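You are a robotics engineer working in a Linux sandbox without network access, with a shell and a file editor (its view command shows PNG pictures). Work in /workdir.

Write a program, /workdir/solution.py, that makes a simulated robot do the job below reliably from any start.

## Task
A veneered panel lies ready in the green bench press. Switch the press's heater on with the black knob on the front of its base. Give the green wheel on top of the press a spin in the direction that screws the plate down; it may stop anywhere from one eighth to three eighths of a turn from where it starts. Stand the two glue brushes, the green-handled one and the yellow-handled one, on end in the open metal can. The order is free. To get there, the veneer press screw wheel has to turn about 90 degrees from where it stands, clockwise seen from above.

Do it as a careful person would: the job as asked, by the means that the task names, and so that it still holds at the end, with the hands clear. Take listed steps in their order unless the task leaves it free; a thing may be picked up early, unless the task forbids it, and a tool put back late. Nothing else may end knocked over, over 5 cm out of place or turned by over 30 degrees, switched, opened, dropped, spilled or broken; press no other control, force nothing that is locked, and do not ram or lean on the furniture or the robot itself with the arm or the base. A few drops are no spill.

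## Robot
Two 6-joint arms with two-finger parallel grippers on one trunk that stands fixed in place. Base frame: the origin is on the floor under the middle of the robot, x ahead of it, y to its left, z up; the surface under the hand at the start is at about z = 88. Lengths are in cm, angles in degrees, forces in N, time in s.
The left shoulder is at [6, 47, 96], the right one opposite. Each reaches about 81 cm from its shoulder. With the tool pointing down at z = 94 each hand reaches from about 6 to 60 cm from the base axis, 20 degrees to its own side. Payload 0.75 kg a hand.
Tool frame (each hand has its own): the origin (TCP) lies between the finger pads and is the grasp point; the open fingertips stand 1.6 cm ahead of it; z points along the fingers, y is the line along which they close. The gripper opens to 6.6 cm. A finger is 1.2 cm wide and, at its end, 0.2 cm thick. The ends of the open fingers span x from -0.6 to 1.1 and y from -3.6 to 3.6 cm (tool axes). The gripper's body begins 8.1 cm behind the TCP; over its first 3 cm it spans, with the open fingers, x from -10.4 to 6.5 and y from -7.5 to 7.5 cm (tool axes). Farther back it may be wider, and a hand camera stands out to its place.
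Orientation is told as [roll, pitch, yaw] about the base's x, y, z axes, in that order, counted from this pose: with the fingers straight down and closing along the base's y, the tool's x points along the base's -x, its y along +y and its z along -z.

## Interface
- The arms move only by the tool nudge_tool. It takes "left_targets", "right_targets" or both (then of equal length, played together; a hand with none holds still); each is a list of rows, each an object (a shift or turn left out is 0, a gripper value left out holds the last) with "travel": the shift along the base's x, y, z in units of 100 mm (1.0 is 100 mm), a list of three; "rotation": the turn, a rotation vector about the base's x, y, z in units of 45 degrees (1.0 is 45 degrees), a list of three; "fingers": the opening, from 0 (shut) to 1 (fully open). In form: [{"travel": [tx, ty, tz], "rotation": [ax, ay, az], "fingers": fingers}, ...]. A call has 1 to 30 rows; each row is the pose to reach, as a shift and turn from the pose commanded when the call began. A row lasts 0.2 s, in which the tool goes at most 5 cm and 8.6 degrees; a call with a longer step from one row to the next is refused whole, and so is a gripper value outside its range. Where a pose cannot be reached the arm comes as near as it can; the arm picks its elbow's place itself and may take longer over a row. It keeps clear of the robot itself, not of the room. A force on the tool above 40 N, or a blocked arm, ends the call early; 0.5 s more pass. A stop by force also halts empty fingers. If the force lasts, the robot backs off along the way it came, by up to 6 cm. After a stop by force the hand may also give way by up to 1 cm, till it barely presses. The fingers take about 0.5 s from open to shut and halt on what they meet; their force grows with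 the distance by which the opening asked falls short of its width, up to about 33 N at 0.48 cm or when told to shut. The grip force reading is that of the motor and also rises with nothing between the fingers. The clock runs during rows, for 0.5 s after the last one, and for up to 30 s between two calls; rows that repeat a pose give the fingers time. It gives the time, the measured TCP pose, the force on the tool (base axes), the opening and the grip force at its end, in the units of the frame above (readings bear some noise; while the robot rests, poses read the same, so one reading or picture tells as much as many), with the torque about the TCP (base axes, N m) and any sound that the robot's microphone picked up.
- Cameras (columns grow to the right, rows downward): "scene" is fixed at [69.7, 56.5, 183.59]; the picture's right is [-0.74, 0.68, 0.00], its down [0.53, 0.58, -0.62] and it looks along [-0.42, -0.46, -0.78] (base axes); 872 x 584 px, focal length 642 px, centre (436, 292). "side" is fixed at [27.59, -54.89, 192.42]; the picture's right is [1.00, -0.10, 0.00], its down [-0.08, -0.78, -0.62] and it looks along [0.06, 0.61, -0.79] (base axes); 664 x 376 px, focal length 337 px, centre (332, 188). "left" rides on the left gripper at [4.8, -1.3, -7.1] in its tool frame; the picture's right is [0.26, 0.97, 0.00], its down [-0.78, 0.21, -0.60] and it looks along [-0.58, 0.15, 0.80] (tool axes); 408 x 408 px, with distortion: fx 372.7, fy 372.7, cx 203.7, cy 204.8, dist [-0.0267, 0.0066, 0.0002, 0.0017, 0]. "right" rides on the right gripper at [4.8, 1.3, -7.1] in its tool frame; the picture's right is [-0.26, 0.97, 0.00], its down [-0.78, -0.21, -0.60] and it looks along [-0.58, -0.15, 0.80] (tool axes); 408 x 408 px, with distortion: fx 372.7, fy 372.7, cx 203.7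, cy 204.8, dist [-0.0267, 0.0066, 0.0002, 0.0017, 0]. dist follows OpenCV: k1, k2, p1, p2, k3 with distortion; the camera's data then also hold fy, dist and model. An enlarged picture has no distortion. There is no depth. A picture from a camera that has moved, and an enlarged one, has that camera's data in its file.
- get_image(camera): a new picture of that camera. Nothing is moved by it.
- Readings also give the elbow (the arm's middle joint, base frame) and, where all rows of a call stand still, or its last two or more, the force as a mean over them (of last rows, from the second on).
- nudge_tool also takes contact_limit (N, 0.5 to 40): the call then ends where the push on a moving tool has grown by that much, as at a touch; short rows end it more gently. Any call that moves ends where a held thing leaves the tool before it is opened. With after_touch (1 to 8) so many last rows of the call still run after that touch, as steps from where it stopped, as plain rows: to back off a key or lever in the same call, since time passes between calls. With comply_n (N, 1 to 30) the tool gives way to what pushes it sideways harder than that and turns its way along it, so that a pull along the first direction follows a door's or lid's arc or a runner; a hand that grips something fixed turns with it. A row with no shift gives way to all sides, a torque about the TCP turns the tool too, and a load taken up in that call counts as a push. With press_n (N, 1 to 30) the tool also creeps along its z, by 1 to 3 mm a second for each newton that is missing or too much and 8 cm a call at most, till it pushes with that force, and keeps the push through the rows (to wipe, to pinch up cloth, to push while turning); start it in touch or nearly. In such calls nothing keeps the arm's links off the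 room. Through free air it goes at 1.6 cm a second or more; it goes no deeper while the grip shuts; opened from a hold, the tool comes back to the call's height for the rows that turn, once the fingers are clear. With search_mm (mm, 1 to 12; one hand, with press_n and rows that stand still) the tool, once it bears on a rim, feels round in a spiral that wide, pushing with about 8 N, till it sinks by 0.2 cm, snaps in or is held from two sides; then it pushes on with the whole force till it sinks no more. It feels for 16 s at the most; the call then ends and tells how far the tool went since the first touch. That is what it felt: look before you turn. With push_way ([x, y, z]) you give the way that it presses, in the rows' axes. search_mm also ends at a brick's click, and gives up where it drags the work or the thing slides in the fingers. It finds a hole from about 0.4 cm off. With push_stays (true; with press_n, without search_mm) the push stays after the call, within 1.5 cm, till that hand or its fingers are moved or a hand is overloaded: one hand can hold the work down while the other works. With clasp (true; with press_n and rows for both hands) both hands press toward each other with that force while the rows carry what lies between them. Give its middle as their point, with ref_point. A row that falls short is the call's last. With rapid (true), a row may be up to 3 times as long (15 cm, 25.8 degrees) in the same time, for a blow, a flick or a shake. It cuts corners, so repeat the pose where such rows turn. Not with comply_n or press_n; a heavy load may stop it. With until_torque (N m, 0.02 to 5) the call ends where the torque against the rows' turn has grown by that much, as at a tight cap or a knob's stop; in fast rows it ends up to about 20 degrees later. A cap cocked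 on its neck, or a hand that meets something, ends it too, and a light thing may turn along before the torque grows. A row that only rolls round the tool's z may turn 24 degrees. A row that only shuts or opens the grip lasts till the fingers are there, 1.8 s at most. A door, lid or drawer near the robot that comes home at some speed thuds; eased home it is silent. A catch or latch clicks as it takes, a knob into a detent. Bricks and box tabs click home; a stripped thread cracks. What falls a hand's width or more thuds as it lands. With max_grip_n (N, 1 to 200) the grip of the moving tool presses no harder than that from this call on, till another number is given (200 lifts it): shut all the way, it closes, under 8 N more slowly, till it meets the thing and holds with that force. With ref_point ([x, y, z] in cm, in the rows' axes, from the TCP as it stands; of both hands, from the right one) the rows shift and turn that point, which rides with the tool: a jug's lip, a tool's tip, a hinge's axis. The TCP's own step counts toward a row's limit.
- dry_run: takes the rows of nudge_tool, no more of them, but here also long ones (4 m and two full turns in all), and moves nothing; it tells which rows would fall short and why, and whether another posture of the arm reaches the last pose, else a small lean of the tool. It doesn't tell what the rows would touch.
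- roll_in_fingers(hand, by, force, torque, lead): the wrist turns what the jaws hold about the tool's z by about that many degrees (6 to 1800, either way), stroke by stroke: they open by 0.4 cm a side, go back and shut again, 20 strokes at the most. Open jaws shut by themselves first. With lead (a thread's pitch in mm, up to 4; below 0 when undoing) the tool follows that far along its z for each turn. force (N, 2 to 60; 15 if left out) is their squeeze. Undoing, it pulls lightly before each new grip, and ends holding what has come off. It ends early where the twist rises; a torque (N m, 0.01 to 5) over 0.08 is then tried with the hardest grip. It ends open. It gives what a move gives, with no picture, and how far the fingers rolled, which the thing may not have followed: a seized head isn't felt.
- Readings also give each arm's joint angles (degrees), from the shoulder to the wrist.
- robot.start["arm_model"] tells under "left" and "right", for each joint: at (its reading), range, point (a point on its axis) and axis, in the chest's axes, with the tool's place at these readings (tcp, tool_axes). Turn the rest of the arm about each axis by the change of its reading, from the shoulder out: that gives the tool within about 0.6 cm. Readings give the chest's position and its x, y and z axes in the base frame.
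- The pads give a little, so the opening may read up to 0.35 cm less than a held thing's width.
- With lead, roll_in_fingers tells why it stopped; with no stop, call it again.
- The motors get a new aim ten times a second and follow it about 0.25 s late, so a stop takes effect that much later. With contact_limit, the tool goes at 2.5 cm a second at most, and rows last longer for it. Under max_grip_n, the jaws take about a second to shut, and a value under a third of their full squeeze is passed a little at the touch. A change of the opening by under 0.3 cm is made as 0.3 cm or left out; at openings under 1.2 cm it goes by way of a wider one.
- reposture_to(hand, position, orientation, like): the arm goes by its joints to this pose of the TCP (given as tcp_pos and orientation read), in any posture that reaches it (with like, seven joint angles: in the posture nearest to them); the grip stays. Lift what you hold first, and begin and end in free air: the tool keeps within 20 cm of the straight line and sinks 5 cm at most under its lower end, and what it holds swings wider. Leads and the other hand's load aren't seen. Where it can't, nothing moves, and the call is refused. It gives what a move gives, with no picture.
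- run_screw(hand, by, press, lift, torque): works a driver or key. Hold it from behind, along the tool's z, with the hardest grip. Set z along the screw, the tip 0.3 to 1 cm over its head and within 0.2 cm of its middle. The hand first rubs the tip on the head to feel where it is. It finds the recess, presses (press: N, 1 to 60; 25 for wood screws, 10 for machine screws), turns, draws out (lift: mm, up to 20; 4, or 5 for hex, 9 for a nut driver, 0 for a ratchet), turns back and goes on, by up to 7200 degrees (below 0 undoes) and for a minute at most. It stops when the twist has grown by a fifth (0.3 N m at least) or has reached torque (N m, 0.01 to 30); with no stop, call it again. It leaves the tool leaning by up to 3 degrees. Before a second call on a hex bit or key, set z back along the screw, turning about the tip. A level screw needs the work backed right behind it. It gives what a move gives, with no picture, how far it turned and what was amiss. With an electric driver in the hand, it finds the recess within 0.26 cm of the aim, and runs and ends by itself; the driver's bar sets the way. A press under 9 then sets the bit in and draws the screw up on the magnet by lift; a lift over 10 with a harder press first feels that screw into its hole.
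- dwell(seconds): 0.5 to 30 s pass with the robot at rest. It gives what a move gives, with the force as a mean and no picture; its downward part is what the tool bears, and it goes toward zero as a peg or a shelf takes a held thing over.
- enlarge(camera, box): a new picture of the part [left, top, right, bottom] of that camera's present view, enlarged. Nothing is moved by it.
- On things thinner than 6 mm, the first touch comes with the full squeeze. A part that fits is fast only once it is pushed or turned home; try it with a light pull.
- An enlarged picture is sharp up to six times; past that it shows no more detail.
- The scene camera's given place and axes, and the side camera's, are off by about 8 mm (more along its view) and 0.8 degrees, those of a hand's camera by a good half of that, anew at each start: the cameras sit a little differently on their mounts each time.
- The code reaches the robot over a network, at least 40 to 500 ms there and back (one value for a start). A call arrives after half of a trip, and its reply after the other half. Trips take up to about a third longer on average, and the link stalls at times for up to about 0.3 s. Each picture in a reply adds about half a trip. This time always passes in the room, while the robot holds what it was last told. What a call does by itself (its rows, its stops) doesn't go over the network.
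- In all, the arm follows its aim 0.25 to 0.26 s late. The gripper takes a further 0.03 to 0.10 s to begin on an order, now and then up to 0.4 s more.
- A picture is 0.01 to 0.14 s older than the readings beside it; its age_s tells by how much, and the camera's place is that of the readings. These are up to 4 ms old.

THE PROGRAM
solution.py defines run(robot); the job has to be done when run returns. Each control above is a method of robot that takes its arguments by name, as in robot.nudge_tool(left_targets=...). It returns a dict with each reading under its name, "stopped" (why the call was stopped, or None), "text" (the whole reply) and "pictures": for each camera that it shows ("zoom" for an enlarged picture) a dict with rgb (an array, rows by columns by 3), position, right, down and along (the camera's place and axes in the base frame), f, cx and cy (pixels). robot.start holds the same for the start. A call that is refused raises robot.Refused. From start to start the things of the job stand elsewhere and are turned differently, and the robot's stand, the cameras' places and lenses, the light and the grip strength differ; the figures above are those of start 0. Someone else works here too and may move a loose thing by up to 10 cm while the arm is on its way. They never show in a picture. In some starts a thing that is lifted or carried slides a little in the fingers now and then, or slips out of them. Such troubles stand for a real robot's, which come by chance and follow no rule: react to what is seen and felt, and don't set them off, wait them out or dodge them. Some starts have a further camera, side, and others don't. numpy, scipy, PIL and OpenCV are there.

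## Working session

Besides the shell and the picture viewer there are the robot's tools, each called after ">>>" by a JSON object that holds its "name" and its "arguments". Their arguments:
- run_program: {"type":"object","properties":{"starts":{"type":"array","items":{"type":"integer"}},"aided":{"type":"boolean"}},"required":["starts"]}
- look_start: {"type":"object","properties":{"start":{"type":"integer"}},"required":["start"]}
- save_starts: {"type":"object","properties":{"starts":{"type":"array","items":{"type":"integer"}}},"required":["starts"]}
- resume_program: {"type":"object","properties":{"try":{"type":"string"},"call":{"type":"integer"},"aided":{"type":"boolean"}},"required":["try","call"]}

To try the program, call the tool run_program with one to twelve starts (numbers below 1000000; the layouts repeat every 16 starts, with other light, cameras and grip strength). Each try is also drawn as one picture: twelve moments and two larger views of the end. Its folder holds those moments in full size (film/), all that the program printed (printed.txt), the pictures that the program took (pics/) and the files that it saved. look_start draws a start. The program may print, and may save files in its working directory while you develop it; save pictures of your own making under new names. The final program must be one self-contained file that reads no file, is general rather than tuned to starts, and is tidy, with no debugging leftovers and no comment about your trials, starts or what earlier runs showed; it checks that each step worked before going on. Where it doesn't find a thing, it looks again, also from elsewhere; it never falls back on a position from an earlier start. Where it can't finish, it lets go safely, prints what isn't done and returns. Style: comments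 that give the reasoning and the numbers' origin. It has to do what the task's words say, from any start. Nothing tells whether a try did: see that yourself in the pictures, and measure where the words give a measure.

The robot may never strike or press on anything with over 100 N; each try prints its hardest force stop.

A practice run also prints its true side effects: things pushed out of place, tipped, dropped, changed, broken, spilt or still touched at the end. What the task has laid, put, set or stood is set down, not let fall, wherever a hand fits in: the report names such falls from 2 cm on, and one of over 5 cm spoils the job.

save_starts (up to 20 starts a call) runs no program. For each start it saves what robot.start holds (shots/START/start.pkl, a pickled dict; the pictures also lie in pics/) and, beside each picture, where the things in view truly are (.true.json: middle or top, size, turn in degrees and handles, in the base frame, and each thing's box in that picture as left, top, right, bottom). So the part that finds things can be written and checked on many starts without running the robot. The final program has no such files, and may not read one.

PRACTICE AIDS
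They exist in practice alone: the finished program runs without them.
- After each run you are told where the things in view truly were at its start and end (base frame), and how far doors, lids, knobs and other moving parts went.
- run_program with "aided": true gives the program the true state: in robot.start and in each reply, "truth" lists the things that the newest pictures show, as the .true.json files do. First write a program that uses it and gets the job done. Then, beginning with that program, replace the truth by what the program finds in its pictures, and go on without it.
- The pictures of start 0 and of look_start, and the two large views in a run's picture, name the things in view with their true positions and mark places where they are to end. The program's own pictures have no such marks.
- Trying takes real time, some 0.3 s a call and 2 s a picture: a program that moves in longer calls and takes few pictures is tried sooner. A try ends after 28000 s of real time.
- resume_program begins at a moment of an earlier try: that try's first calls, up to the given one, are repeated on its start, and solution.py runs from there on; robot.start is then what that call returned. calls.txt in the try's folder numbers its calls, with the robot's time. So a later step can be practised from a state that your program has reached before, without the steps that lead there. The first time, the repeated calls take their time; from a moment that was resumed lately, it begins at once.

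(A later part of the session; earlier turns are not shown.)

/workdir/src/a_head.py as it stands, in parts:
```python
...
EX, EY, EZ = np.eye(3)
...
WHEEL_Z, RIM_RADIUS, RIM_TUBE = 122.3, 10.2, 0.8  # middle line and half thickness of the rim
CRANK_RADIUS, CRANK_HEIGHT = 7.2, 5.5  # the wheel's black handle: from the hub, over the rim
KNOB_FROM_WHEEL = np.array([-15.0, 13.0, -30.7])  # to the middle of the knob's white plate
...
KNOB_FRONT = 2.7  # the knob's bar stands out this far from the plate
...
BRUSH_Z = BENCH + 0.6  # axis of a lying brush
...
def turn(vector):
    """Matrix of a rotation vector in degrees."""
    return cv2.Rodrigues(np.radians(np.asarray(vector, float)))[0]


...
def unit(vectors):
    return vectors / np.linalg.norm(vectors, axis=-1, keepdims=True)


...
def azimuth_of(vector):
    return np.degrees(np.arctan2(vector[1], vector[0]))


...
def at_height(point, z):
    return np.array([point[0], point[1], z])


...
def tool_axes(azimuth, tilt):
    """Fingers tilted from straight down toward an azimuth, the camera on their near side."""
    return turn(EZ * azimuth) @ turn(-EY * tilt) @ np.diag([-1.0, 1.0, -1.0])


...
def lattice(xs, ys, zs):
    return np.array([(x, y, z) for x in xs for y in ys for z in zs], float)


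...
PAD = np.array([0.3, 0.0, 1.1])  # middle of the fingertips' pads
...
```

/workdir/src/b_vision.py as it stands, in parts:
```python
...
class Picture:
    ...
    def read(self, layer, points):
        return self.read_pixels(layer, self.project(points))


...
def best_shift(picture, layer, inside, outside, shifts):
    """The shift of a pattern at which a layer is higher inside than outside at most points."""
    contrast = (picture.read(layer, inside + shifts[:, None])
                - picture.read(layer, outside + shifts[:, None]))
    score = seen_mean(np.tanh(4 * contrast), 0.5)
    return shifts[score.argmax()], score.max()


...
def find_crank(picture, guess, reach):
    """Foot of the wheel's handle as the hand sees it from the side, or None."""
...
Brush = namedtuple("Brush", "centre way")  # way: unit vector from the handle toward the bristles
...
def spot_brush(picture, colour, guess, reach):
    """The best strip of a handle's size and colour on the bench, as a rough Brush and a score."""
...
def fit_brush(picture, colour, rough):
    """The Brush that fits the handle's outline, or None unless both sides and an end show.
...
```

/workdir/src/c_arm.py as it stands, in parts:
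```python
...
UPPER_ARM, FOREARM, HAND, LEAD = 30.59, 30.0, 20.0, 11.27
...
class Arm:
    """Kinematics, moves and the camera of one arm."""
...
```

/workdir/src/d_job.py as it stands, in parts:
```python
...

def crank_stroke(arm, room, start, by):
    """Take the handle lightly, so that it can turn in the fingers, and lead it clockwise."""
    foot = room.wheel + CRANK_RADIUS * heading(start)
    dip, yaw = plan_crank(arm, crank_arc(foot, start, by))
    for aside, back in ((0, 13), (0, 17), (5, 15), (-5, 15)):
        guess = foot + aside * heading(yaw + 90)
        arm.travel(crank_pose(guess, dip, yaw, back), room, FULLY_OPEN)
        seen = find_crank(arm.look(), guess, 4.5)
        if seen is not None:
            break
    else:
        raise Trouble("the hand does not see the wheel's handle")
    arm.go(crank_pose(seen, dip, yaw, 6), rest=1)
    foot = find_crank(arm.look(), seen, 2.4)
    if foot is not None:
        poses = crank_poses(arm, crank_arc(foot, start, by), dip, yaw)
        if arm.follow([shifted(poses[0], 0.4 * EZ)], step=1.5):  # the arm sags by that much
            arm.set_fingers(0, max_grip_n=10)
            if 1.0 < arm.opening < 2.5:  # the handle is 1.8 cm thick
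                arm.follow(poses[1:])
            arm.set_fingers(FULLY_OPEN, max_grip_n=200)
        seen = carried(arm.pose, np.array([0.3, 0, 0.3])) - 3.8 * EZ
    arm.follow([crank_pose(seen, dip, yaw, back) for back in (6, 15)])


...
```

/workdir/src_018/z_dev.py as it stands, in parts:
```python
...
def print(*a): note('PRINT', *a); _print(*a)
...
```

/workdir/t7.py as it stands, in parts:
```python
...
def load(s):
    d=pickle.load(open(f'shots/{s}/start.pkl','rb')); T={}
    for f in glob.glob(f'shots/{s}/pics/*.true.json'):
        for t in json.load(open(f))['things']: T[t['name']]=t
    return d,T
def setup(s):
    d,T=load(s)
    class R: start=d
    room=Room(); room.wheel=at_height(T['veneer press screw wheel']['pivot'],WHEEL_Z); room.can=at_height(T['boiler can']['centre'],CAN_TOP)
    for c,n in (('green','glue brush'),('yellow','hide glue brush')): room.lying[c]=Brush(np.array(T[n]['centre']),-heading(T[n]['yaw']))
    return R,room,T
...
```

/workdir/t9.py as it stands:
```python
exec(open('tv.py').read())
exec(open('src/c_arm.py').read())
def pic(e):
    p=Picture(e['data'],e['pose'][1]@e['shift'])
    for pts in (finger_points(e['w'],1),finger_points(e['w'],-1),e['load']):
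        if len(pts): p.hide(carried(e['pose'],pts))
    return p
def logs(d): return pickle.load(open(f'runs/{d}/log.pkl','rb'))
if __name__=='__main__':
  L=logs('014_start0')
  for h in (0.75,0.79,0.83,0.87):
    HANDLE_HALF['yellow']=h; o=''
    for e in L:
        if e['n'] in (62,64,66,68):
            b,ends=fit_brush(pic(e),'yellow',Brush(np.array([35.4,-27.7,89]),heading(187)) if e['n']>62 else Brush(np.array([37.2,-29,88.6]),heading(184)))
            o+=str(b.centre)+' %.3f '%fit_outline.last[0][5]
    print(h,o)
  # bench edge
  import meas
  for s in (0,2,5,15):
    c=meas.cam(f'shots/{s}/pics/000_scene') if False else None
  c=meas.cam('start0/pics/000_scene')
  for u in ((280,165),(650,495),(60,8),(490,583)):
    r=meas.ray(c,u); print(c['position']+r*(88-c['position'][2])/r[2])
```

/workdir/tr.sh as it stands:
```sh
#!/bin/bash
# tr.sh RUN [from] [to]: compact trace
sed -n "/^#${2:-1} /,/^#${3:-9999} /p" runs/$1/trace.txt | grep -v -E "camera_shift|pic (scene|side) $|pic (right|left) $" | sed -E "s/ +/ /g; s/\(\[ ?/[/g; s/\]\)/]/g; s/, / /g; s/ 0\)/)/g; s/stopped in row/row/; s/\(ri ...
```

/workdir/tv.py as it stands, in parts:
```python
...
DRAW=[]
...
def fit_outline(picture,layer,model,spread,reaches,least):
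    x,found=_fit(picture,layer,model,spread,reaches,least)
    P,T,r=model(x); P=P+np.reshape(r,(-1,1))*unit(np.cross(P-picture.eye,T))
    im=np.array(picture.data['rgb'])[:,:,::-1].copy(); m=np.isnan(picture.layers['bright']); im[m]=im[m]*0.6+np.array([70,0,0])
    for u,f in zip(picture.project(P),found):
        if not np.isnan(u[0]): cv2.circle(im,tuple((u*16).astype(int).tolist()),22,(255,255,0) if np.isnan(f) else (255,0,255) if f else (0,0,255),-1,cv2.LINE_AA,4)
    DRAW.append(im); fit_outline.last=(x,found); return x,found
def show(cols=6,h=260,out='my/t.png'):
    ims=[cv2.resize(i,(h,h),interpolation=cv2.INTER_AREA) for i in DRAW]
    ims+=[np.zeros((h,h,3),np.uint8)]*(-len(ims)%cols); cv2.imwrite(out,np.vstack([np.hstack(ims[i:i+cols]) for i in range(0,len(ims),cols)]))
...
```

```bash
cd /workdir && cat tv.py | head -20 && cat > t24.py <<'E'
exec(open('t9.py').read().split("if __name__")[0])
import glob,re
def find2(picture, guess, reach, h0=1.5, foot_pts=False, prof=((0,3.2),(0.6,0.9))):
    heights = np.linspace(h0, CRANK_HEIGHT - 0.6, 12)
    radii = np.interp(heights, *prof)
    left = unit(np.cross(EZ, guess - picture.eye))
    ends = np.array([-0.3, 0.0, 0.3])[:, None] * left
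    post = np.concatenate([heights[:, None] * EZ, heights[:, None] * EZ, CRANK_HEIGHT * EZ + ends])
    counts = (12, 12, 3)
    outward = np.repeat([left, -left, EZ], counts, 0)
    radius = np.r_[radii, radii, np.full(3, 0.1)]
    edge = post + radius[:, None] * outward
    ticks = np.arange(-reach, reach + 0.1, 0.3)
    shifts = lattice(ticks[::4], ticks, ticks) @ np.array([np.cross(left, EZ), left, EZ])
    foot, _ = best_shift(picture, "dark", edge - 0.35 * outward, edge + 0.35 * outward, guess + shifts)
    tangents = np.repeat([-EZ, EZ, left], counts, 0)
    def model(x):
        lean = turn(x[3] * np.cross(left, EZ)).T
        return foot + x[:3] + post @ lean, tangents @ lean, radius
    x, found = fit_outline(picture, "dark", model, (2, 2, 2, 4), (0.6, 0.4, 0.25), 0.2)
    return foot + x[:3], '%d/%d'%(np.nansum(found),(~np.isnan(found)).sum())
if __name__=='__main__':
  for d in sorted(glob.glob('runs/01[89]_*')):
    L=[e for e in logs(d[5:]) if e['by']=='crank_stroke'][:2]; o=d[14:].ljust(4)
    w=np.array(L[0]['truth']['veneer press screw wheel']['centre']); true=w+[0.3-7.2,0,0]
    for e in L:
        a=find_crank(pic(e),true,3); b,n=find2(pic(e),true,3)
        o+=' | %s %s %s'%(None if a is None else (a-true).round(1),(b-true).round(1),n)
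    print(o)
E
python3 t24.py
```

```text
import pickle,sys,time
for f in ('a_head','b_vision'): exec(open(f'src/{f}.py').read())
DRAW=[]
_fit=fit_outline
def fit_outline(picture,layer,model,spread,reaches,least):
    x,found=_fit(picture,layer,model,spread,reaches,least)
    P,T,r=model(x); P=P+np.reshape(r,(-1,1))*unit(np.cross(P-picture.eye,T))
    im=np.array(picture.data['rgb'])[:,:,::-1].copy(); m=np.isnan(picture.layers['bright']); im[m]=im[m]*0.6+np.array([70,0,0])
    for u,f in zip(picture.project(P),found):
        if not np.isnan(u[0]): cv2.circle(im,tuple((u*16).astype(int).tolist()),22,(255,255,0) if np.isnan(f) else (255,0,255) if f else (0,0,255),-1,cv2.LINE_AA,4)
    DRAW.append(im); fit_outline.last=(x,found); return x,found
def show(cols=6,h=260,out='my/t.png'):
    ims=[cv2.resize(i,(h,h),interpolation=cv2.INTER_AREA) for i in DRAW]
    ims+=[np.zeros((h,h,3),np.uint8)]*(-len(ims)%cols); cv2.imwrite(out,np.vstack([np.hstack(ims[i:i+cols]) for i in range(0,len(ims),cols)]))
def handpic(e,mount,side):
    pose=e['R' if side=='right' else 'L']; w=e['wR' if side=='right' else 'wL']
    p=Picture(e['cam'],pose[1]@mount)
    for s in (1,-1): p.hide(carried(pose,finger_points(w,s)))
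    return p
np.set_printoptions(precision=2,suppress=True,linewidth=200)
45   | [ 0.7 -0.2  0.8] [ 1.3 -0.4  0.9] 27/27 | [-0.  -0.1  0.8] [-0.  -0.1  0.8] 27/27
46   | [ 1.6 -0.4  0.2] [ 1.7 -0.4  0.3] 26/27 | [0.3 0.  0.5] [0.3 0.  0.5] 26/27
67   | [ 0.4 -0.9  1.1] [ 0.3 -0.9  1.1] 23/27 | [-0.2 -0.5  1. ] [-0.2 -0.5  1.1] 27/27
68   | [ 0.8 -0.2 -0.2] [ 1.3 -0.4 -0.2] 26/27 | [0.3 0.1 0.1] [0.4 0.1 0.1] 27/27
72   | [ 1.  -0.3  0.1] [ 1.7 -0.5  0.1] 25/27 | [ 0.1 -0.4  0.3] [ 0.1 -0.4  0.3] 27/27
74   | [ 1.  -0.4  0.4] [ 1.2 -0.5  0.4] 24/27 | [-0.  -0.5  0.5] [-0.  -0.5  0.5] 26/27
75   | [ 0.6 -0.3 -0.3] [ 0.8 -0.4 -0.3] 27/27 | [0.3 0.4 0. ] [0.3 0.4 0. ] 27/27
76   | [ 1.  -0.3  0.1] [ 1.4 -0.4  0.1] 25/27 | [ 0.3 -0.3  0.3] [ 0.2 -0.3  0.3] 23/27
101  | [ 0.9 -0.3 -0.5] [ 1.4 -0.5 -0.5] 27/27 | [ 0.4  0.3 -0.1] [ 0.5  0.3 -0.1] 27/27
102  | [ 0.6 -0.6  1.6] [ 0.8 -0.7  1.7] 24/27 | [-0.1 -0.6  1.3] [-0.1 -0.7  1.3] 26/27
103  | [ 1.5  0.4 -2.1] [ 1.6  0.4 -2.1] 26/27 | [ 1.4  1.4 -1.1] [ 1.4  1.4 -1.1] 26/27
105  | [ 0.9 -0.5  0.4] [ 0.9 -0.6  0.4] 20/27 | [ 0.4 -0.1  0.5] [ 0.3 -0.1  0.5] 27/27
110  | [ 0.8 -0.4  0.3] [ 1.1 -0.5  0.3] 26/27 | [ 0.1 -0.1  0.5] [ 0.1 -0.1  0.5] 27/27
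111  | [0.9 0.1 0.7] [-0.2  0.4  1. ] 24/27 | [ 0.1 -0.2  0.6] [ 0.2 -0.2  0.6] 27/27
96   | [ 0.7 -0.8  0.3] [ 0.8 -0.8  0.3] 26/27 | [ 0.1 -0.1  0.4] [ 0.1 -0.1  0.4] 27/27
97   | [ 1.4 -0.2 -0.5] [ 1.3 -0.1 -0.5] 20/27 | [1.2 0.3 0.2] [ 0.6  0.4 -0. ] 24/27
98   | [ 0.7 -0.5  0.5] [ 1.1 -0.6  0.5] 26/27 | [0.1 0.2 0.5] [0.1 0.2 0.5] 27/27
99   | [ 0.5 -1.1  1.2] [ 0.9 -1.2  1.2] 27/27 | [-0.2 -0.5  1.1] [-0.2 -0.5  1.1] 27/27
```

```bash
cd /workdir && W=175 ./tr.sh 019_start98 66 152 | grep -v -E "pointed|spot_brush|set_fingers r .* w (2.2|3.2|4.4|5.5)" | sed -E "s/ q \[[^]]*\]//"
```

```text
#66 lower_into_can r t113 n6 p [ 44.35 -3.96 108.83] F [16 12 4] w 1.48 
#67 pic right [('g' [45.7 -2.0 100.2] -160.0 94 19.6) ('b' [47.4 -0.9 93.5] -84.0 0 11.0) ('h' [53.1 -27.0 88.6] 178.0 0 1.2)]
 look_past_brush green -> ((39.5) (39.5))
 grey_around -> True
#68 lower_into_can r t115 n4 p [ 43.05 -4.86 108.11] F [16 11 2] w 1.48 
#69 feel_down r t117 n8 p [ 42.83 -4.94 106.63] F [13 8 6] w 1.48 press_n=6 
#70 feel_down r t120 n8 p [ 42.73 -4.95 106.53] F [10 6 10] w 1.48 press_n=6 
 lower_into_can green -> True
#71 pic right [('g' [44.2 -2.8 98.1] -156.0 95 19.5) ('b' [47.4 -0.9 93.5] -84.0 0 11.0) ('h' [53.1 -27.0 88.6] 178.0 0 1.2)]
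#72 unload r t121 n1 p [ 42.72 -5.02 106.54] F [2 3 2] w 1.48 
#73 set_fingers r t122 n3 p [ 42.7 -5.13 106.42] F [2 3 2] w 2.18 
#74 set_fingers r t124 n3 p [ 42.67 -5.13 106.34] F [5 3 4] w 3.18 
#76 set_fingers r t127 n3 p [ 42.63 -5.14 106.29] F [2 2 2] w 5.48 
#77 set_fingers r t128 n3 p [ 42.63 -5.14 106.27] F [0 2 1] w 6.59 
#78 let_go r t131 n7 p [ 41.63 -6.59 106.61] F [13 12 0] w 6.59 
#79 let_go r t133 n8 p [ 40.41 -10.74 119.1 ] F [-2 0 -8] w 6.59 
#80 travel r t134 n3 p [ 45.01 -16.42 123.98] F [-14 -6 -12] w 6.59 
#81 pic right [('g' [45.1 -4.6 97.8] -118.0 110 18.8) ('b' [47.4 -0.9 93.5] -84.0 0 11.0) ('h' [53.1 -27.0 88.6] 178.0 0 1.2)]
 find_can -> [ 47.58 -0.81 100.02]| x [-0.66 0.5 ] on 72/72
 find_standing green -> [45.28 -3.52 97.33] [0.12 -0.59 0.8 ])
 find_standing yellow -> None
#82 travel r t140 n20 p [ 30.8 -47.06 115.93] F [12 1 7] w 6.59 
#83 travel r t142 n8 p [ 39.28 -28.09 113.76] F [-14 -8 -10] w 6.59 
 find_can -> None| x [-1.44 -2.65] on 9/24
 fit_brush yellow -> [53.75 -26.92 89.45] [1.  -0.06 -0.01])| x [ 0.43 -0.64 0.03] on 44/44
 plan_grip -> Grip(sign=1 length=14.5 tilt=10 lean=0 slope=(0.6557306814586603))
#85 travel r t146 n5 p [ 41.5 -25.83 104.56] F [16 11 6] w 6.59 
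 fit_brush yellow -> None| x [-8.01 0.42 -0.02] on 12/44
#87 pick_brush r t148 n1 p [ 40.96 -26.09 105.67] F [15 9 6] w 6.59 
PRINT Trouble in standing the yellow brush in the can: it does not lie where it was seen
#88 set_fingers r t149 n3 p [ 40.93 -26.1 105.67] F [14 9 4] w 6.59 max_grip_n=200 
#89 withdraw r t151 n7 p [ 39.28 -26.21 116.46] F [-13 -10 -13] w 6.59 
#90 travel r t153 n5 p [ 40.31 -28.3 113.67] F [-16 -8 -12] w 6.59 
 find_can -> None| x [-1.25 -2.33] on 8/21
 fit_brush yellow -> [53.79 -26.91 89.38] [1.  -0.06 -0.01])| x [ 0.39 -0.48 0.03] on 44/44
 plan_grip -> Grip(sign=1 length=14.5 tilt=10 lean=0 slope=(0.6557306814586603))
#92 travel r t157 n5 p [ 41.32 -25.97 104.53] F [16 9 6] w 6.59 
 fit_brush yellow -> None| x [-7.77 0.45 -0.02] on 15/44
#94 pick_brush r t158 n1 p [ 40.98 -26.11 105.51] F [16 9 6] w 6.59 
PRINT Trouble in standing the yellow brush in the can: it does not lie where it was seen
#95 set_fingers r t160 n3 p [ 40.95 -26.11 105.5 ] F [15 9 4] w 6.59 max_grip_n=200 
#96 withdraw r t162 n7 p [ 39.31 -26.2 116.4 ] F [-12 -8 -13] w 6.59 
#97 travel r t164 n5 p [ 40.35 -28.32 113.68] F [-16 -8 -13] w 6.59 
 find_can -> None| x [-1.64 -1.11] on 9/22
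 fit_brush yellow -> [53.82 -26.93 89.37] [1.  -0.06 -0.01])| x [ 0.38 -0.51 0.03] on 44/44
 plan_grip -> Grip(sign=1 length=14.5 tilt=10 lean=0 slope=(0.6557306814586603))
#99 travel r t168 n5 p [ 41.26 -26.01 104.47] F [16 9 5] w 6.59 
 fit_brush yellow -> [53.46 -26.72 89.15] [1.  -0.06 0.01])| x [0.34 0.5 0.02] on 44/44
#101 pick_brush r t170 n5 p [ 45.5 -26.23 98.58] F [1 2 6] w 5.00 
 fit_brush yellow -> [53.39 -26.73 88.79] [1.  -0.06 0.03])| x [-0.06 1.49 0. ] on 35/35
#103 pick_brush r t172 n4 p [ 48.36 -26.72 91.87] F [-14 -6 -1] w 5.00 
 fit_brush yellow -> [53.38 -26.76 88.62] [1.  -0.06 0.03])| x [ 0.08 -0.1 -0. ] on 33/33
#105 settle r t174 n2 p [ 48.78 -26.5 91.54] F [-14 -8 1] w 5.00 
#106 feel_down r t176 n8 p [ 49.22 -26.26 89.88] F [ 6 2 17] w 4.92 press_n=6 
#107 feel_down r t179 n8 p [ 49.22 -26.26 89.88] F [ 3 2 14] w 4.96 press_n=6 
 fit_brush yellow -> [53.38 -26.76 88.62] [1.  -0.06 0.02])| x [-0.08 -0.61 -0.01] on 33/33
#109 unload r t180 n1 p [ 49.21 -26.27 89.89] F [-3 -1 10] w 4.96 
#110 set_fingers r t182 n3 p [ 49.17 -26.08 89.87] F [-6 -2 4] w 2.59 
#111 feel_down r t184 n8 p [ 49.18 -26.06 89.87] F [-7 -2 6] w 2.55 press_n=6 
#112 unload r t185 n1 p [ 49.17 -26.08 89.88] F [-7 -2 2] w 2.59 
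#113 set_fingers r t186 n3 p [ 49.21 -26.21 89.89] F [-1 -1 5] w 1.48 
#114 pick_brush r t189 n9 p [ 48.83 -26.54 100.31] F [ 1 0 -9] w 1.48 
#115 travel r t196 n30 p [ 30.97 2.83 119.52] F [ -5 -26 -15] w 1.48 
#116 pic right [('g' [45.1 -4.6 97.8] -118.0 110 18.8) ('b' [47.4 -0.9 93.5] -84.0 0 11.0) ('h' [30.6 2.1 114.9] 22.0 62 17.8)]
 look_past_brush yellow -> (10 10)
 find_can -> [47.3 0.47 99.13]| x [ 1.72 -1.05] on 32/35
 aim -> az 16 cost 2.6 centre-can [2.16 3.9 ] sure False
#117 lower_into_can r t198 n6 p [ 36.41 2.81 120.12] F [ -6 -15 -8] w 1.48 
#118 pic right [('g' [45.1 -4.6 97.8] -118.0 110 18.8) ('b' [47.4 -0.9 93.5] -84.0 0 11.0) ('h' [35.9 2.0 115.4] 22.0 62 17.8)]
 look_past_brush yellow -> (10 10)
 grey_around -> True
#119 feel_down r t201 n8 p [ 36.6 3.57 115.47] F [ 9 33 14] w 1.48 press_n=6 
#120 feel_down r t203 n8 p [ 36.56 3.46 112.99] F [ 7 30 10] w 1.48 press_n=6 
#121 lower_into_can r t207 n14 p [ 47.27 2.3 109.41] F [-2 2 9] w 1.48 
#122 pic right [('g' [51.8 -4.8 97.7] -129.0 111 18.7) ('b' [54.7 -1.6 93.5] -93.0 0 11.0) ('h' [48.8 1.6 105.2] 63.0 84 19.5)]
 look_past_brush yellow -> (10 10)
 grey_around -> False
#123 lower_into_can r t209 n6 p [ 47.81 2.07 116.22] F [-11 -22 -9] w 1.48 
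 lower_into_can yellow -> False
#124 travel r t211 n6 p [ 30.88 4.66 115.75] F [ 2 9 -3] w 1.48 
#125 pic right [('g' [51.8 -4.8 97.7] -129.0 111 18.7) ('b' [54.8 -1.6 93.5] -93.0 0 11.0) ('h' [30.6 3.7 111.3] 27.0 63 18.0)]
 look_past_brush yellow -> (10 10)
 find_can -> [54.57 -0.32 98.7 ]| x [ 0.63 -1.48] on 24/24
#126 travel r t213 n3 p [ 37.62 0.81 118.28] F [ 8 24 11] w 1.48 
#127 pic right [('g' [51.8 -4.8 97.7] -129.0 111 18.7) ('b' [54.8 -1.6 93.5] -93.0 0 11.0) ('h' [37.4 0.1 113.6] 26.0 62 17.9)]
 look_past_brush yellow -> (10 10)
 find_can -> [54.56 -0.2 99.12]| x [1.66 0.77] on 39/40
 aim -> az 24 cost 5.0 centre-can [1.61 4.16] sure False
#128 lower_into_can r t216 n6 p [ 54.38 1.54 119.2 ] F [1 2 6] w 1.48 
#129 pic right [('g' [51.8 -4.8 97.7] -129.0 111 18.7) ('b' [54.8 -1.6 93.5] -93.0 0 11.0) ('h' [55.7 1.1 114.6] 65.0 81 19.6)]
 look_past_brush yellow -> (10 10)
 grey_around -> True
#130 feel_down r t218 n8 p [ 54.82 2.12 114.41] F [14 20 6] w 1.48 press_n=6 
#131 feel_down r t220 n8 p [ 54.88 2.16 111.29] F [16 24 3] w 1.48 press_n=6 
#132 lower_into_can r t222 n5 p [ 54.68 1.83 107.15] F [11 16 1] w 1.48 
#133 pic right [('g' [51.8 -4.8 97.7] -129.0 111 18.7) ('b' [54.8 -1.6 93.5] -93.0 0 11.0) ('h' [56.2 1.0 102.8] 69.0 82 19.5)]
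 look_past_brush yellow -> (10 10)
 grey_around -> True
#134 lower_into_can r t225 n6 p [ 54.98 3.81 107.5 ] F [-13 -20 -3] w 1.48 
#135 settle r t226 n3 p [ 55.37 4.3 105.94] F [-13 -19 -1] w 1.48 
#136 feel_down r t228 n8 p [ 55.43 4.28 104.9 ] F [2 6 7] w 1.48 press_n=6 
#137 feel_down r t231 n8 p [ 55.37 4.27 103.92] F [0 4 7] w 1.48 press_n=6 
#138 feel_down r t233 n8 p [ 55.39 4.34 103.63] F [ 1 5 10] w 1.48 press_n=6 
#139 feel_down r t236 n8 p [ 55.36 4.36 103.59] F [ 0 4 10] w 1.48 press_n=6 
 lower_into_can yellow -> True
#140 pic right [('g' [50.7 -0.8 96.7] -153.0 125 16.6) ('b' [52.8 0.8 93.6] -126.0 1 11.4) ('h' [57.0 3.4 99.3] 73.0 82 19.5)]
#141 unload r t237 n1 p [ 55.33 4.37 103.52] F [-6 -8 5] w 1.48 
#142 set_fingers r t238 n3 p [ 55.34 4.37 103.05] F [-4 -3 3] w 2.18 
#143 set_fingers r t240 n3 p [ 55.35 4.36 103. ] F [-2 -1 4] w 3.18 
#144 set_fingers r t242 n3 p [ 55.34 4.34 102.97] F [-4 -6 2] w 4.37 
#145 set_fingers r t243 n3 p [ 55.34 4.34 102.92] F [-4 -6 2] w 5.48 
#146 set_fingers r t245 n3 p [ 55.34 4.35 102.87] F [-5 -9 2] w 6.59 
#147 let_go r t247 n8 p [ 53.12 4.45 101.3 ] F [14 20 -3] w 6.59 
#148 let_go r t250 n9 p [ 48.9 2.95 114.1 ] F [ 1 1 -7] w 6.59 
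#149 travel r t256 n30 p [ 53.76 -11.33 115.04] F [22 17 13] w 6.59 
#150 travel r t261 n20 p [ 51.97 -15.75 124.07] F [20 8 12] w 6.59 
#151 pic right [('g' [50.5 -1.1 96.6] -146.0 126 16.5) ('b' [52.7 0.9 93.5] -128.0 0 11.0) ('h' [51.3 0.3 96.7] -156.0 126 16.5)]
 find_can -> [52.94 1.23 99.89]| x [0.26 0.71] on 64/72
 find_standing green -> [49.05 -0.76 97.77] [0.01 -0.51 0.86])
 find_standing yellow -> [48.59 1.82 97.85] [-0.29 -0.4  0.87])
#152 travel r t267 n21 p [ 29.61 -47.35 117.72] F [12 1 9] w 6.59 
```

```bash
cd /workdir && grep -E "^#(114|115|117|119|120|121|123|124|126|128|130|132|147|148|149|150) " runs/019_start98/trace.txt | cut -c1-150; python3 - <<'E'
import cv2,numpy as np
ims=[cv2.imread('runs/019_start98/fit%03d.jpg'%n) for n in (86,93,100)]
cv2.imwrite('my/t.png',np.hstack(ims))
E
ls runs/019_start98/film
```

```text
#114 pick_brush r t189 n9 p [ 48.83 -26.54 100.31] F [ 1 0 -9] w 1.48 q [28 19 75 -5 80 32] 
#115 travel r t196 n30 p [ 30.97  2.83 119.52] F [ -5 -26 -15] w 1.48 q [ 78  29  36 -46  87 -126] 
#117 lower_into_can r t198 n6 p [ 36.41  2.81 120.12] F [ -6 -15 -8] w 1.48 q [ 72  39  18 -43  89 -136] 
#119 feel_down r t201 n8 p [ 36.6  3.57 115.47] F [ 9 33 14] w 1.48 q [ 72  34  37 -43  81 -129] press_n=6 
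#120 feel_down r t203 n8 p [ 36.56  3.46 112.99] F [ 7 30 10] w 1.48 q [ 72  30  47 -44  76 -124] press_n=6 
#121 lower_into_can r t207 n14 p [ 47.27  2.3 109.41] F [-2 2 9] w 1.48 q [ 62 29 70 -79 45 -96] 
#123 lower_into_can r t209 n6 p [ 47.81  2.07 116.22] F [-11 -22 -9] w 1.48 q [ 62  31  53 -63  53 -119] 
#124 travel r t211 n6 p [ 30.88  4.66 115.75] F [ 2 9 -3] w 1.48 q [ 79  27  49 -49  78 -120] 
#126 travel r t213 n3 p [ 37.62  0.81 118.28] F [ 8 24 11] w 1.48 q [ 68  18  58 -39  63 -130] 
#128 lower_into_can r t216 n6 p [ 54.38  1.54 119.2 ] F [1 2 6] w 1.48 q [ 53  35  41 -45  42 -140] 
#130 feel_down r t218 n8 p [ 54.82  2.12 114.41] F [14 20 6] w 1.48 q [ 53  35  49 -51  37 -132] press_n=6 
#132 lower_into_can r t222 n5 p [ 54.68  1.83 107.15] F [11 16 1] w 1.48 q [ 53  35  64 -74  31 -105] 
#147 let_go r t247 n8 p [ 53.12  4.45 101.3 ] F [14 20 -3] w 6.59 q [ 56 41 64 -80 32 -98] 
#148 let_go r t250 n9 p [ 48.9  2.95 114.1 ] F [ 1 1 -7] w 6.59 q [ 60  28  62 -66  40 -117] 
#149 travel r t256 n30 p [ 53.76 -11.33 115.04] F [22 17 13] w 6.59 q [36 24 49 1 66 34] 
#150 travel r t261 n20 p [ 51.97 -15.75 124.07] F [20 8 12] w 6.59 q [ 22 15 55 41 65 138] 
00_0s.png
01_8s.png
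02_34s.png
03_55s.png
04_66s.png
05_84s.png
06_106s.png
07_127s.png
08_151s.png
09_180s.png
10_231s.png
11_267s.png
```

View /workdir/my/t.png

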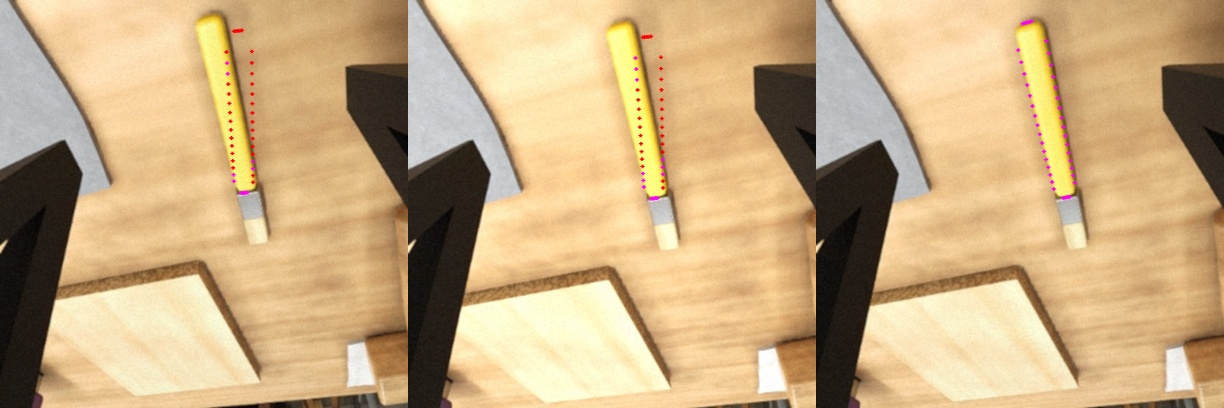

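```bash
cd /workdir && grep -A2 -E "^#(86|93|100) " runs/019_start98/trace.txt | grep spot_brush; W=150 ./tr.sh 019_start111 14 75 | sed -E "s/ q \[[^]]*\]//; s/\| x \[[^]]*\]//" | grep -v -E "pic|crank|wheel" | head -90
```

```text
  spot_brush yellow -> (([ 53.59, -26.35, 88.6 ]), -4, 0.49)
  spot_brush yellow -> (([ 53.64, -26.33, 88.6 ]), -4, 0.49)
  spot_brush yellow -> (([ 53.66, -26.35, 88.6 ]), -4, 0.51)
#16 travel l t30 n11 p [ 29.64 47.34 117.35] F [12 0 9] w 6.55 
#17 travel l t33 n10 p [36.51 31.54 97.98] F [ 0 -1 7] w 6.55 
 find_plate -> ([47.99 30.48 92.27] [0.15 -1.21 -0.28]) on 96/96
#19 switch_heater l t35 n2 p [40.44 30.56 94.35] F [-11 7 0] w 6.55 
 find_plate -> ([47.91 30.32 92.04] [0.13 -1.15 -0.42]) on 96/96
 pointer_angle -> -46.15415892781589
#21 twist_knob l t37 n6 p [42.46 29.55 94. ] F [-8 11 2] w 6.55 
 find_plate -> ([48.12 29.88 92.17] [-0.34 -2.44 -1.07]) on 90/90
 pointer_angle -> -46.30987520021338
#23 twist_knob l t40 n6 p [42.51 29.78 93.45] F [ 11 -10 -3] w 6.55 
 find_plate -> ([47.88 30.22 91.98] [0.06 -1.22 -0.57]) on 96/96
 pointer_angle -> -45.44740473450414
#25 twist_knob l t42 n7 p [42.34 30.32 93.65] F [13 -6 -3] w 6.55 
 find_plate -> ([47.64 30.46 91.7 ] [0.42 -0.28 -0.54]) on 96/96
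 pointer_angle -> -45.84477564654247
#27 twist_knob l t44 n4 p [42.34 30.33 93.67] F [11 -5 -5] w 4.55 
 find_plate -> ([47.64 30.46 91.68] [0.44 -0.24 -0.52]) on 88/88
 pointer_angle -> -46.315208631946625
#29 twist_knob l t46 n6 p [42.43 30.34 93.74] F [11 -6 -2] w 4.55 
 find_plate -> ([47.62 30.46 91.68] [0.43 -0.25 -0.65]) on 87/87
 pointer_angle -> -45.42561680957604
#31 twist_knob l t47 n6 p [42.5 30.43 93.84] F [ 5 -5 -4] w 4.55 
 find_plate -> ([47.61 30.44 91.63] [0.48 -0.15 -0.59]) on 86/86
 pointer_angle -> -45.66559715106954
#33 twist_knob l t49 n6 p [42.57 30.44 93.91] F [ 6 -5 -2] w 4.55 
 find_plate -> ([47.63 30.47 91.64] [0.55 -0.18 -0.76]) on 85/85
 pointer_angle -> -45.48257384504321
#35 twist_knob l t50 n6 p [42.74 30.51 94.08] F [ 4 -3 -1] w 4.55 
 find_plate -> ([47.59 30.46 91.64] [0.52 -0.06 -0.6 ]) on 84/84
 pointer_angle -> -45.78103198464766
#37 set_fingers l t52 n3 p [42.8 30.5 94.19] F [ 4 -4 0] w 0.00 
#38 set_fingers l t55 n3 p [42.82 30.51 94.21] F [1 0 1] w 3.29 
#39 twist_knob l t56 n2 p [39.61 30.51 95.27] F [13 -8 -3] w 3.29 
#40 switch_heater l t58 n4 p [40.53 30.56 95.2 ] F [-8 9 -1] w 6.61 
 find_plate -> ([47.91 30.35 92.07] [0.16 -1.13 -0.47]) on 96/96
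 pointer_angle -> -45.89271506376875
#42 twist_knob l t60 n6 p [42.07 29.72 93.85] F [-6 12 2] w 6.61 
 find_plate -> ([48.11 29.87 92.18] [-0.36 -2.44 -1.17]) on 93/93
 pointer_angle -> -45.84680094464182
#44 twist_knob l t63 n7 p [42.55 29.81 93.44] F [ 12 -10 -3] w 6.61 
 find_plate -> ([47.88 30.24 91.96] [0.07 -1.19 -0.63]) on 96/96
 pointer_angle -> -45.494513573119036
#46 twist_knob l t65 n7 p [42.36 30.38 93.45] F [12 -7 -3] w 6.61 
 find_plate -> ([47.65 30.47 91.71] [0.38 -0.35 -0.65]) on 96/96
 pointer_angle -> -45.69053172294092
#48 twist_knob l t67 n4 p [42.33 30.38 93.55] F [13 -8 -4] w 4.61 
 find_plate -> ([47.64 30.45 91.67] [0.45 -0.2  -0.61]) on 90/90
 pointer_angle -> -46.331449277964964
#50 twist_knob l t68 n6 p [42.32 30.37 93.57] F [10 -6 -3] w 4.61 
 find_plate -> ([47.63 30.46 91.65] [0.43 -0.29 -0.66]) on 89/89
 pointer_angle -> -45.56464304110452
#52 twist_knob l t70 n6 p [42.45 30.38 93.74] F [ 8 -3 -1] w 4.61 
 find_plate -> ([47.63 30.46 91.63] [0.48 -0.14 -0.65]) on 87/87
 pointer_angle -> -45.55482758285434
#54 twist_knob l t71 n6 p [42.66 30.45 93.96] F [ 7 -6 -2] w 4.61 
 find_plate -> ([47.6  30.46 91.64] [0.51 -0.08 -0.57]) on 84/84
 pointer_angle -> -46.06195393538954
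#56 twist_knob l t73 n6 p [42.71 30.57 93.96] F [ 0 -3 0] w 4.61 
 find_plate -> ([47.59 30.45 91.63] [0.5  -0.03 -0.65]) on 86/86
 pointer_angle -> -45.78999333830163
#58 set_fingers l t75 n3 p [42.72 30.58 93.98] F [ 2 0 -1] w 0.00 
#59 set_fingers l t77 n3 p [42.74 30.59 94. ] F [ 0 -2 1] w 3.29 
#60 twist_knob l t78 n2 p [39.56 30.78 94.94] F [12 -9 -3] w 3.29 
#61 switch_heater l t80 n4 p [40.52 30.35 95.34] F [-9 9 -1] w 6.61 
 find_plate -> ([47.93 30.36 92.06] [0.26 -1.12 -0.3 ]) on 96/96
 pointer_angle -> -46.76644435472877
#63 twist_knob l t82 n6 p [42.29 29.77 93.89] F [-8 12 2] w 6.61 
 find_plate -> ([48.17 29.91 92.18] [-0.29 -2.3  -1.08]) on 91/91
 pointer_angle -> -46.632677124480445
#65 twist_knob l t85 n7 p [42.61 29.58 93.33] F [ 12 -10 -3] w 6.61 
 find_plate -> ([47.87 30.24 91.99] [0.09 -1.23 -0.57]) on 96/96
 pointer_angle -> -45.50207297945204
#67 twist_knob l t87 n7 p [42.23 30.32 93.48] F [13 -6 -4] w 6.61 
 find_plate -> ([47.69 30.45 91.73] [0.37 -0.27 -0.66]) on 96/96
 pointer_angle -> -45.73148543213385
#69 twist_knob l t89 n4 p [42.22 30.32 93.57] F [13 -7 -3] w 4.61 
 find_plate -> ([47.63 30.46 91.67] [0.4  -0.31 -0.65]) on 90/90
 pointer_angle -> -45.71975375734344
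#71 twist_knob l t90 n6 p [42.31 30.41 93.67] F [ 9 -6 -3] w 4.61 
 find_plate -> ([47.62 30.45 91.64] [0.41 -0.23 -0.68]) on 90/90
 pointer_angle -> -45.7483681990001
#73 twist_knob l t92 n6 p [42.41 30.32 93.85] F [11 -6 -2] w 4.61 
 find_plate -> ([47.6  30.45 91.64] [0.47 -0.13 -0.56]) on 86/86
 pointer_angle -> -46.12203439682718
#75 twist_knob l t93 n6 p [42.49 30.45 93.87] F [ 6 -5 -2] w 4.61 
```

```bash
cd /workdir && grep -E "^#(17|19|21|23|25|27|29|31|33|35) " runs/019_start111/trace.txt | cut -c1-150; grep -n "PRINT" runs/019_start111/trace.txt; grep -E "^#[0-9]+ (twist_knob|switch_heater|set_fingers|withdraw|travel) l" runs/019_start111/trace.txt | tail -18 | cut -c1-130; echo; grep -E "^#[0-9]+ (twist_knob|switch_heater) l" runs/019_start110/trace.txt | cut -c1-130
```

```text
#17 travel l t33 n10 p [36.51 31.54 97.98] F [ 0 -1 7] w 6.55 q [ 42 -18 134 -43 40 70] 
#19 switch_heater l t35 n2 p [40.44 30.56 94.35] F [-11  7  0] w 6.55 q [ 37 -7 131 -50 31 74] 
#21 twist_knob l t37 n6 p [42.46 29.55 94. ] F [-8 11 2] w 6.55 q [ 50 14 115 -65 69 68] 
#23 twist_knob l t40 n6 p [42.51 29.78 93.45] F [ 11 -10 -3] w 6.55 q [ 37 -2 128 -55 30 79] 
#25 twist_knob l t42 n7 p [42.34 30.32 93.65] F [13 -6 -3] w 6.55 q [ 24 -7 136 12  4 22] 
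#27 twist_knob l t44 n4 p [42.34 30.33 93.67] F [11 -5 -5] w 4.55 q [ 24 -7 136 17  4 17] 
#29 twist_knob l t46 n6 p [42.43 30.34 93.74] F [11 -6 -2] w 4.55 q [ 24 -7 137 30  4  3] 
#31 twist_knob l t47 n6 p [42.5 30.43 93.84] F [ 5 -5 -4] w 4.55 q [ 23 -7 137 44  4 -11] 
#33 twist_knob l t49 n6 p [42.57 30.44 93.91] F [ 6 -5 -2] w 4.55 q [ 23 -7 137 51  4 -17] 
#35 twist_knob l t50 n6 p [42.74 30.51 94.08] F [ 4 -3 -1] w 4.55 q [ 22 -7 137 63  4 -29] 
195:PRINT Trouble in switching the heater on: the knob does not stay on
393:PRINT The whole job is done.
#106 withdraw l t128 n7 p [ 35.59 30.22 102.59] F [ 2  0 -10] w 6.61 q [ 45 -21 126 -36 50 61] 
#107 travel l t130 n2 p [37.27 31.04 98.94] F [ 0 -1 8] w 6.61 q [ 41 -18 132 -41 39 68] 
#109 switch_heater l t131 n2 p [40.66 30.77 94.48] F [-10  6  1] w 6.61 q [ 37 -7 131 -50 32 74] 
#111 twist_knob l t134 n6 p [42.29 29.69 93.85] F [-8 11 2] w 6.61 q [ 50 14 116 -65 69 68] 
#113 twist_knob l t136 n6 p [42.71 29.85 93.47] F [ 12 -11 -3] w 6.61 q [ 37 -2 128 -54 30 78] 
#115 twist_knob l t139 n7 p [42.26 30.36 93.6 ] F [14 -6 -2] w 6.61 q [ 24 -7 136 15  4 17] 
#117 twist_knob l t140 n4 p [42.23 30.36 93.67] F [13 -6 -2] w 4.61 q [ 24 -7 137 27  4  6] 
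#119 twist_knob l t142 n7 p [42.34 30.41 93.8 ] F [ 9 -6 -4] w 4.61 q [ 23 -7 137 40  4 -6] 
#121 twist_knob l t143 n6 p [42.36 30.43 93.82] F [ 6 -6 -4] w 4.61 q [ 23 -7 137 42  4 -8] 
#123 twist_knob l t145 n6 p [42.68 30.49 94.19] F [ 5 -4 -1] w 4.61 q [ 22 -7 137 66  4 -32] 
#125 twist_knob l t147 n6 p [44.94 31.32 92.38] F [-13  0  4] w 4.61 q [ 11  2 137 113 27 -76] 
#127 set_fingers l t149 n3 p [45.03 31.31 92.37] F [-13  2  7] w 0.99 q [ 11  2 137 114 27 -76] 
#128 twist_knob l t156 n30 p [45.85 29.08 93.11] F [-7 7 5] w 1.01 q [ 47 19 109 -65 67 65]  heard: click
#129 set_fingers l t158 n3 p [45.86 29.07 93.12] F [-1 1 -1] w 3.29 q [ 47 19 109 -65 67 65] 
#130 twist_knob l t159 n2 p [42.56 29.14 92.9 ] F [ 11 -10 -6] w 3.29 q [ 50 16 114 -64 69 68] 
#131 switch_heater l t161 n6 p [40.76 30.33 94.93] F [10 -9 -2] w 6.59 q [ 37 -6 129 -45 34 70] 
#133 switch_heater l t163 n3 p [ 35.51 30.73 102.29] F [ 2  0 -10] w 6.59 q [ 44 -22 129 -38 48 63] 
#134 travel l t166 n9 p [ 30.02 46.78 116.99] F [-10 -1 -14] w 6.59 q [ 0 -19 89  1 110  1] 

#19 switch_heater l t29 n2 p [40.13 35.85 94.87] F [-10  4  2] w 6.61 q [ 27 -14 137 -40 25 60] 
#21 twist_knob l t31 n7 p [42.23 35.17 93.7 ] F [-7 9 1] w 6.61 q [ 43  7 124 -66 62 68] 
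#23 twist_knob l t33 n6 p [41.99 35.57 93.08] F [11 -7 -3] w 6.61 q [ 26 -8 134 -45 23 64] 
#25 twist_knob l t36 n7 p [42.01 36.54 94.48] F [ 1 -1 6] w 6.61 q [ -1 -7 144 104 35 -71] 
#27 twist_knob l t37 n2 p [43.46 36.97 92.19] F [-10 -2  4] w 4.59 q [ -2 -1 141 104 36 -74] 
#29 twist_knob l t38 n4 p [45.68 37.14 92.25] F [-11 -4  3] w 4.59 q [ -2  3 137 103 36 -74] 
#32 twist_knob l t46 n30 p [45.49 35.21 92.16] F [-6 8 3] w 1.01 q [ 40 14 119 -70 61 68]  heard: click
#34 twist_knob l t49 n2 p [42.3 35.18 92.57] F [10 -8 -7] w 3.28 q [ 44 10 124 -68 64 68] 
#35 switch_heater l t51 n7 p [40.84 35.99 94.86] F [11 -7 -1] w 6.58 q [ 27 -12 135 -40 27 60] 
#37 switch_heater l t52 n3 p [ 35.36 35.97 102.47] F [ 2 -1 -9] w 6.58 q [ 33 -29 133 -28 44 50] 
```

```bash
cd /workdir && cat > t25.py <<'E'
exec(open('t7.py').read().split("if __name__")[0])
R,room,T=setup(0); arm=Arm(R,'left')
def kp(plate,angle,back,up,tilt):
    tool=turn(EX*angle)@tool_axes(0,tilt); return plate-(KNOB_FRONT-0.85+back)*EX+up*EZ-tool@(PAD-0.1*EZ),tool
def q4(p):
    wrist=p[0]-HAND*p[1][:,2]-arm.shoulder; span=np.linalg.norm(wrist); swing=azimuth_of(wrist)
    upper=np.degrees(np.arctan2(np.hypot(wrist[0],wrist[1]),wrist[2])-np.arccos((UPPER_ARM**2+span**2-FOREARM**2)/(2*UPPER_ARM*span)))
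    bend=np.degrees(np.arccos((span**2-UPPER_ARM**2-FOREARM**2)/(2*UPPER_ARM*FOREARM)))
    rest=(turn(EZ*swing)@turn(EY*(upper+bend))).T@p[1]
    return np.degrees(np.arccos(rest[2,2]))*np.sign(rest[0,2])
seen=set()
for s in range(16):
    R,room,T=setup(s); plate=np.round(at_height(room.wheel,WHEEL_Z)+KNOB_FROM_WHEEL)
    if tuple(plate) in seen: continue
    seen.add(tuple(plate)); o='%2d %s'%(s,plate[:2])
    for tilt in (34,40,46):
        o+='  t%d:'%tilt
        for back,up in ((0,0),(3.5,1.2),(4.5,2),(3.5,3)):
            v=[q4(kp(plate,a,back,up,tilt)) for a in np.arange(-45,46,1.)]; o+=' %3.0f'%v[np.argmin(np.abs(v))]
    print(o)
E
python3 t25.py
```

```text
 0 [48. 36.]  t34:  19  20  22  24  t40:  10  11  13  15  t46:  -0   1   3   5
 1 [58. 36.]  t34:  25  25  25  28  t40:  16  15  16  18  t46:   6   5   6   9
 5 [53. 41.]  t34:  23  24  25  28  t40:  14  15  16  18  t46:   4   5   7   9
 6 [53. 31.]  t34:  19  19  20  22  t40:  10  10  10  13  t46:   0  -0   1   3
12 [53. 36.]  t34:  22  22  23  25  t40:  12  13  14  16  t46:   2   3   4   6
15 [48. 31.]  t34:  16  16  18  20  t40:   7   7   8  10  t46:  -3  -3  -2   1
```

```bash
cd /workdir && python3 - <<'E'
import json,glob
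seen={}
for f in glob.glob('shots/0/pics/*.true.json'):
    d=json.load(open(f)); d=d if isinstance(d,list) else d.get('things',d)
    for t in d:
        if 'press' in t['name'] or 'panel' in t['name']: seen[t['name']]={k:v for k,v in t.items() if k in('centre','size','foot_top_z','top')}
for k,v in seen.items(): print(k,v)
E
ls runs/019_start111/film; grep -E "^#(127|128|129) " runs/019_start111/trace.txt | cut -c1-60
```

```text
veneer press heater switch {'centre': [46.8, 36.0, 91.6]}
veneer press screw wheel {'centre': [62.7, 23.0, 122.3]}
veneer press platen {'centre': [63.0, 23.0, 103.2]}
00_0s.png
01_15s.png
02_33s.png
03_58s.png
04_80s.png
05_97s.png
06_124s.png
07_147s.png
08_177s.png
09_221s.png
10_262s.png
11_324s.png
#127 set_fingers l t149 n3 p [45.03 31.31 92.37] F [-13  2  
#128 twist_knob l t156 n30 p [45.85 29.08 93.11] F [-7 7 5] 
#129 set_fingers l t158 n3 p [45.86 29.07 93.12] F [-1 1 -1]
```

View /workdir/runs/019_start111/film/07_147s.png

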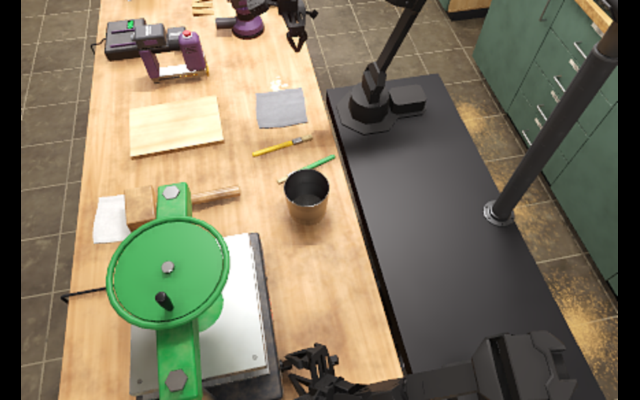

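```bash
cd /workdir && cat > t26.py <<'E'
exec(open('t9.py').read().split("if __name__")[0])
L={e['n']:e for e in logs('019_start98')}
e=L[86]; p=pic(e); prior=Brush(np.array([53.75,-26.92,89.45]),unit(np.array([1,-0.06,-0.01])))
rough=spot_brush(p,'yellow',at_height(prior.centre,BRUSH_Z),8)[0]; print(rough)
_f=fit_outline
for k in (0,1,2,3,4):
    def fit_outline(picture,layer,model,spread,reaches,least):
        r=reaches[:k] if k else reaches[:1]
        x,f=_f(picture,layer,model,np.array(spread)*(1 if k else 1e-4),r,least); print(k,x,np.nansum(f)); return x,f
    _f.last=None; fit_brush(p,'yellow',rough)
fit_outline=_f
print(fit_brush(p,'yellow',prior))
v=p.layers['yellow']; DRAW.append(cv2.cvtColor(np.clip(np.nan_to_num(v)*200,0,255).astype(np.uint8),cv2.COLOR_GRAY2BGR))
DRAW[:]=[DRAW[i] for i in (0,1,-1)]
show(3,408)
E
python3 t26.py
```

```text
Brush(centre=array([ 53.59, -26.35,  88.6 ]), way=array([ 1.  , -0.07, -0.  ]))
0 [ 0. -0.  0.  0.  0. -0.] 2.0
1 [ 0.94  0.14 -1.14  0.37 10.99 -0.44] 36.0
2 [ 1.04 -0.02 -1.26 -1.31  9.55 -0.33] 15.0
3 [ 0.76 -0.2  -0.68 -5.05  5.18 -0.09] 14.0
4 [ 0.56 -0.27 -0.29 -7.94  1.88 -0.03] 15.0
Brush(centre=array([ 53.38, -26.7 ,  89.18]), way=array([ 1.  , -0.06,  0.  ]))
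```

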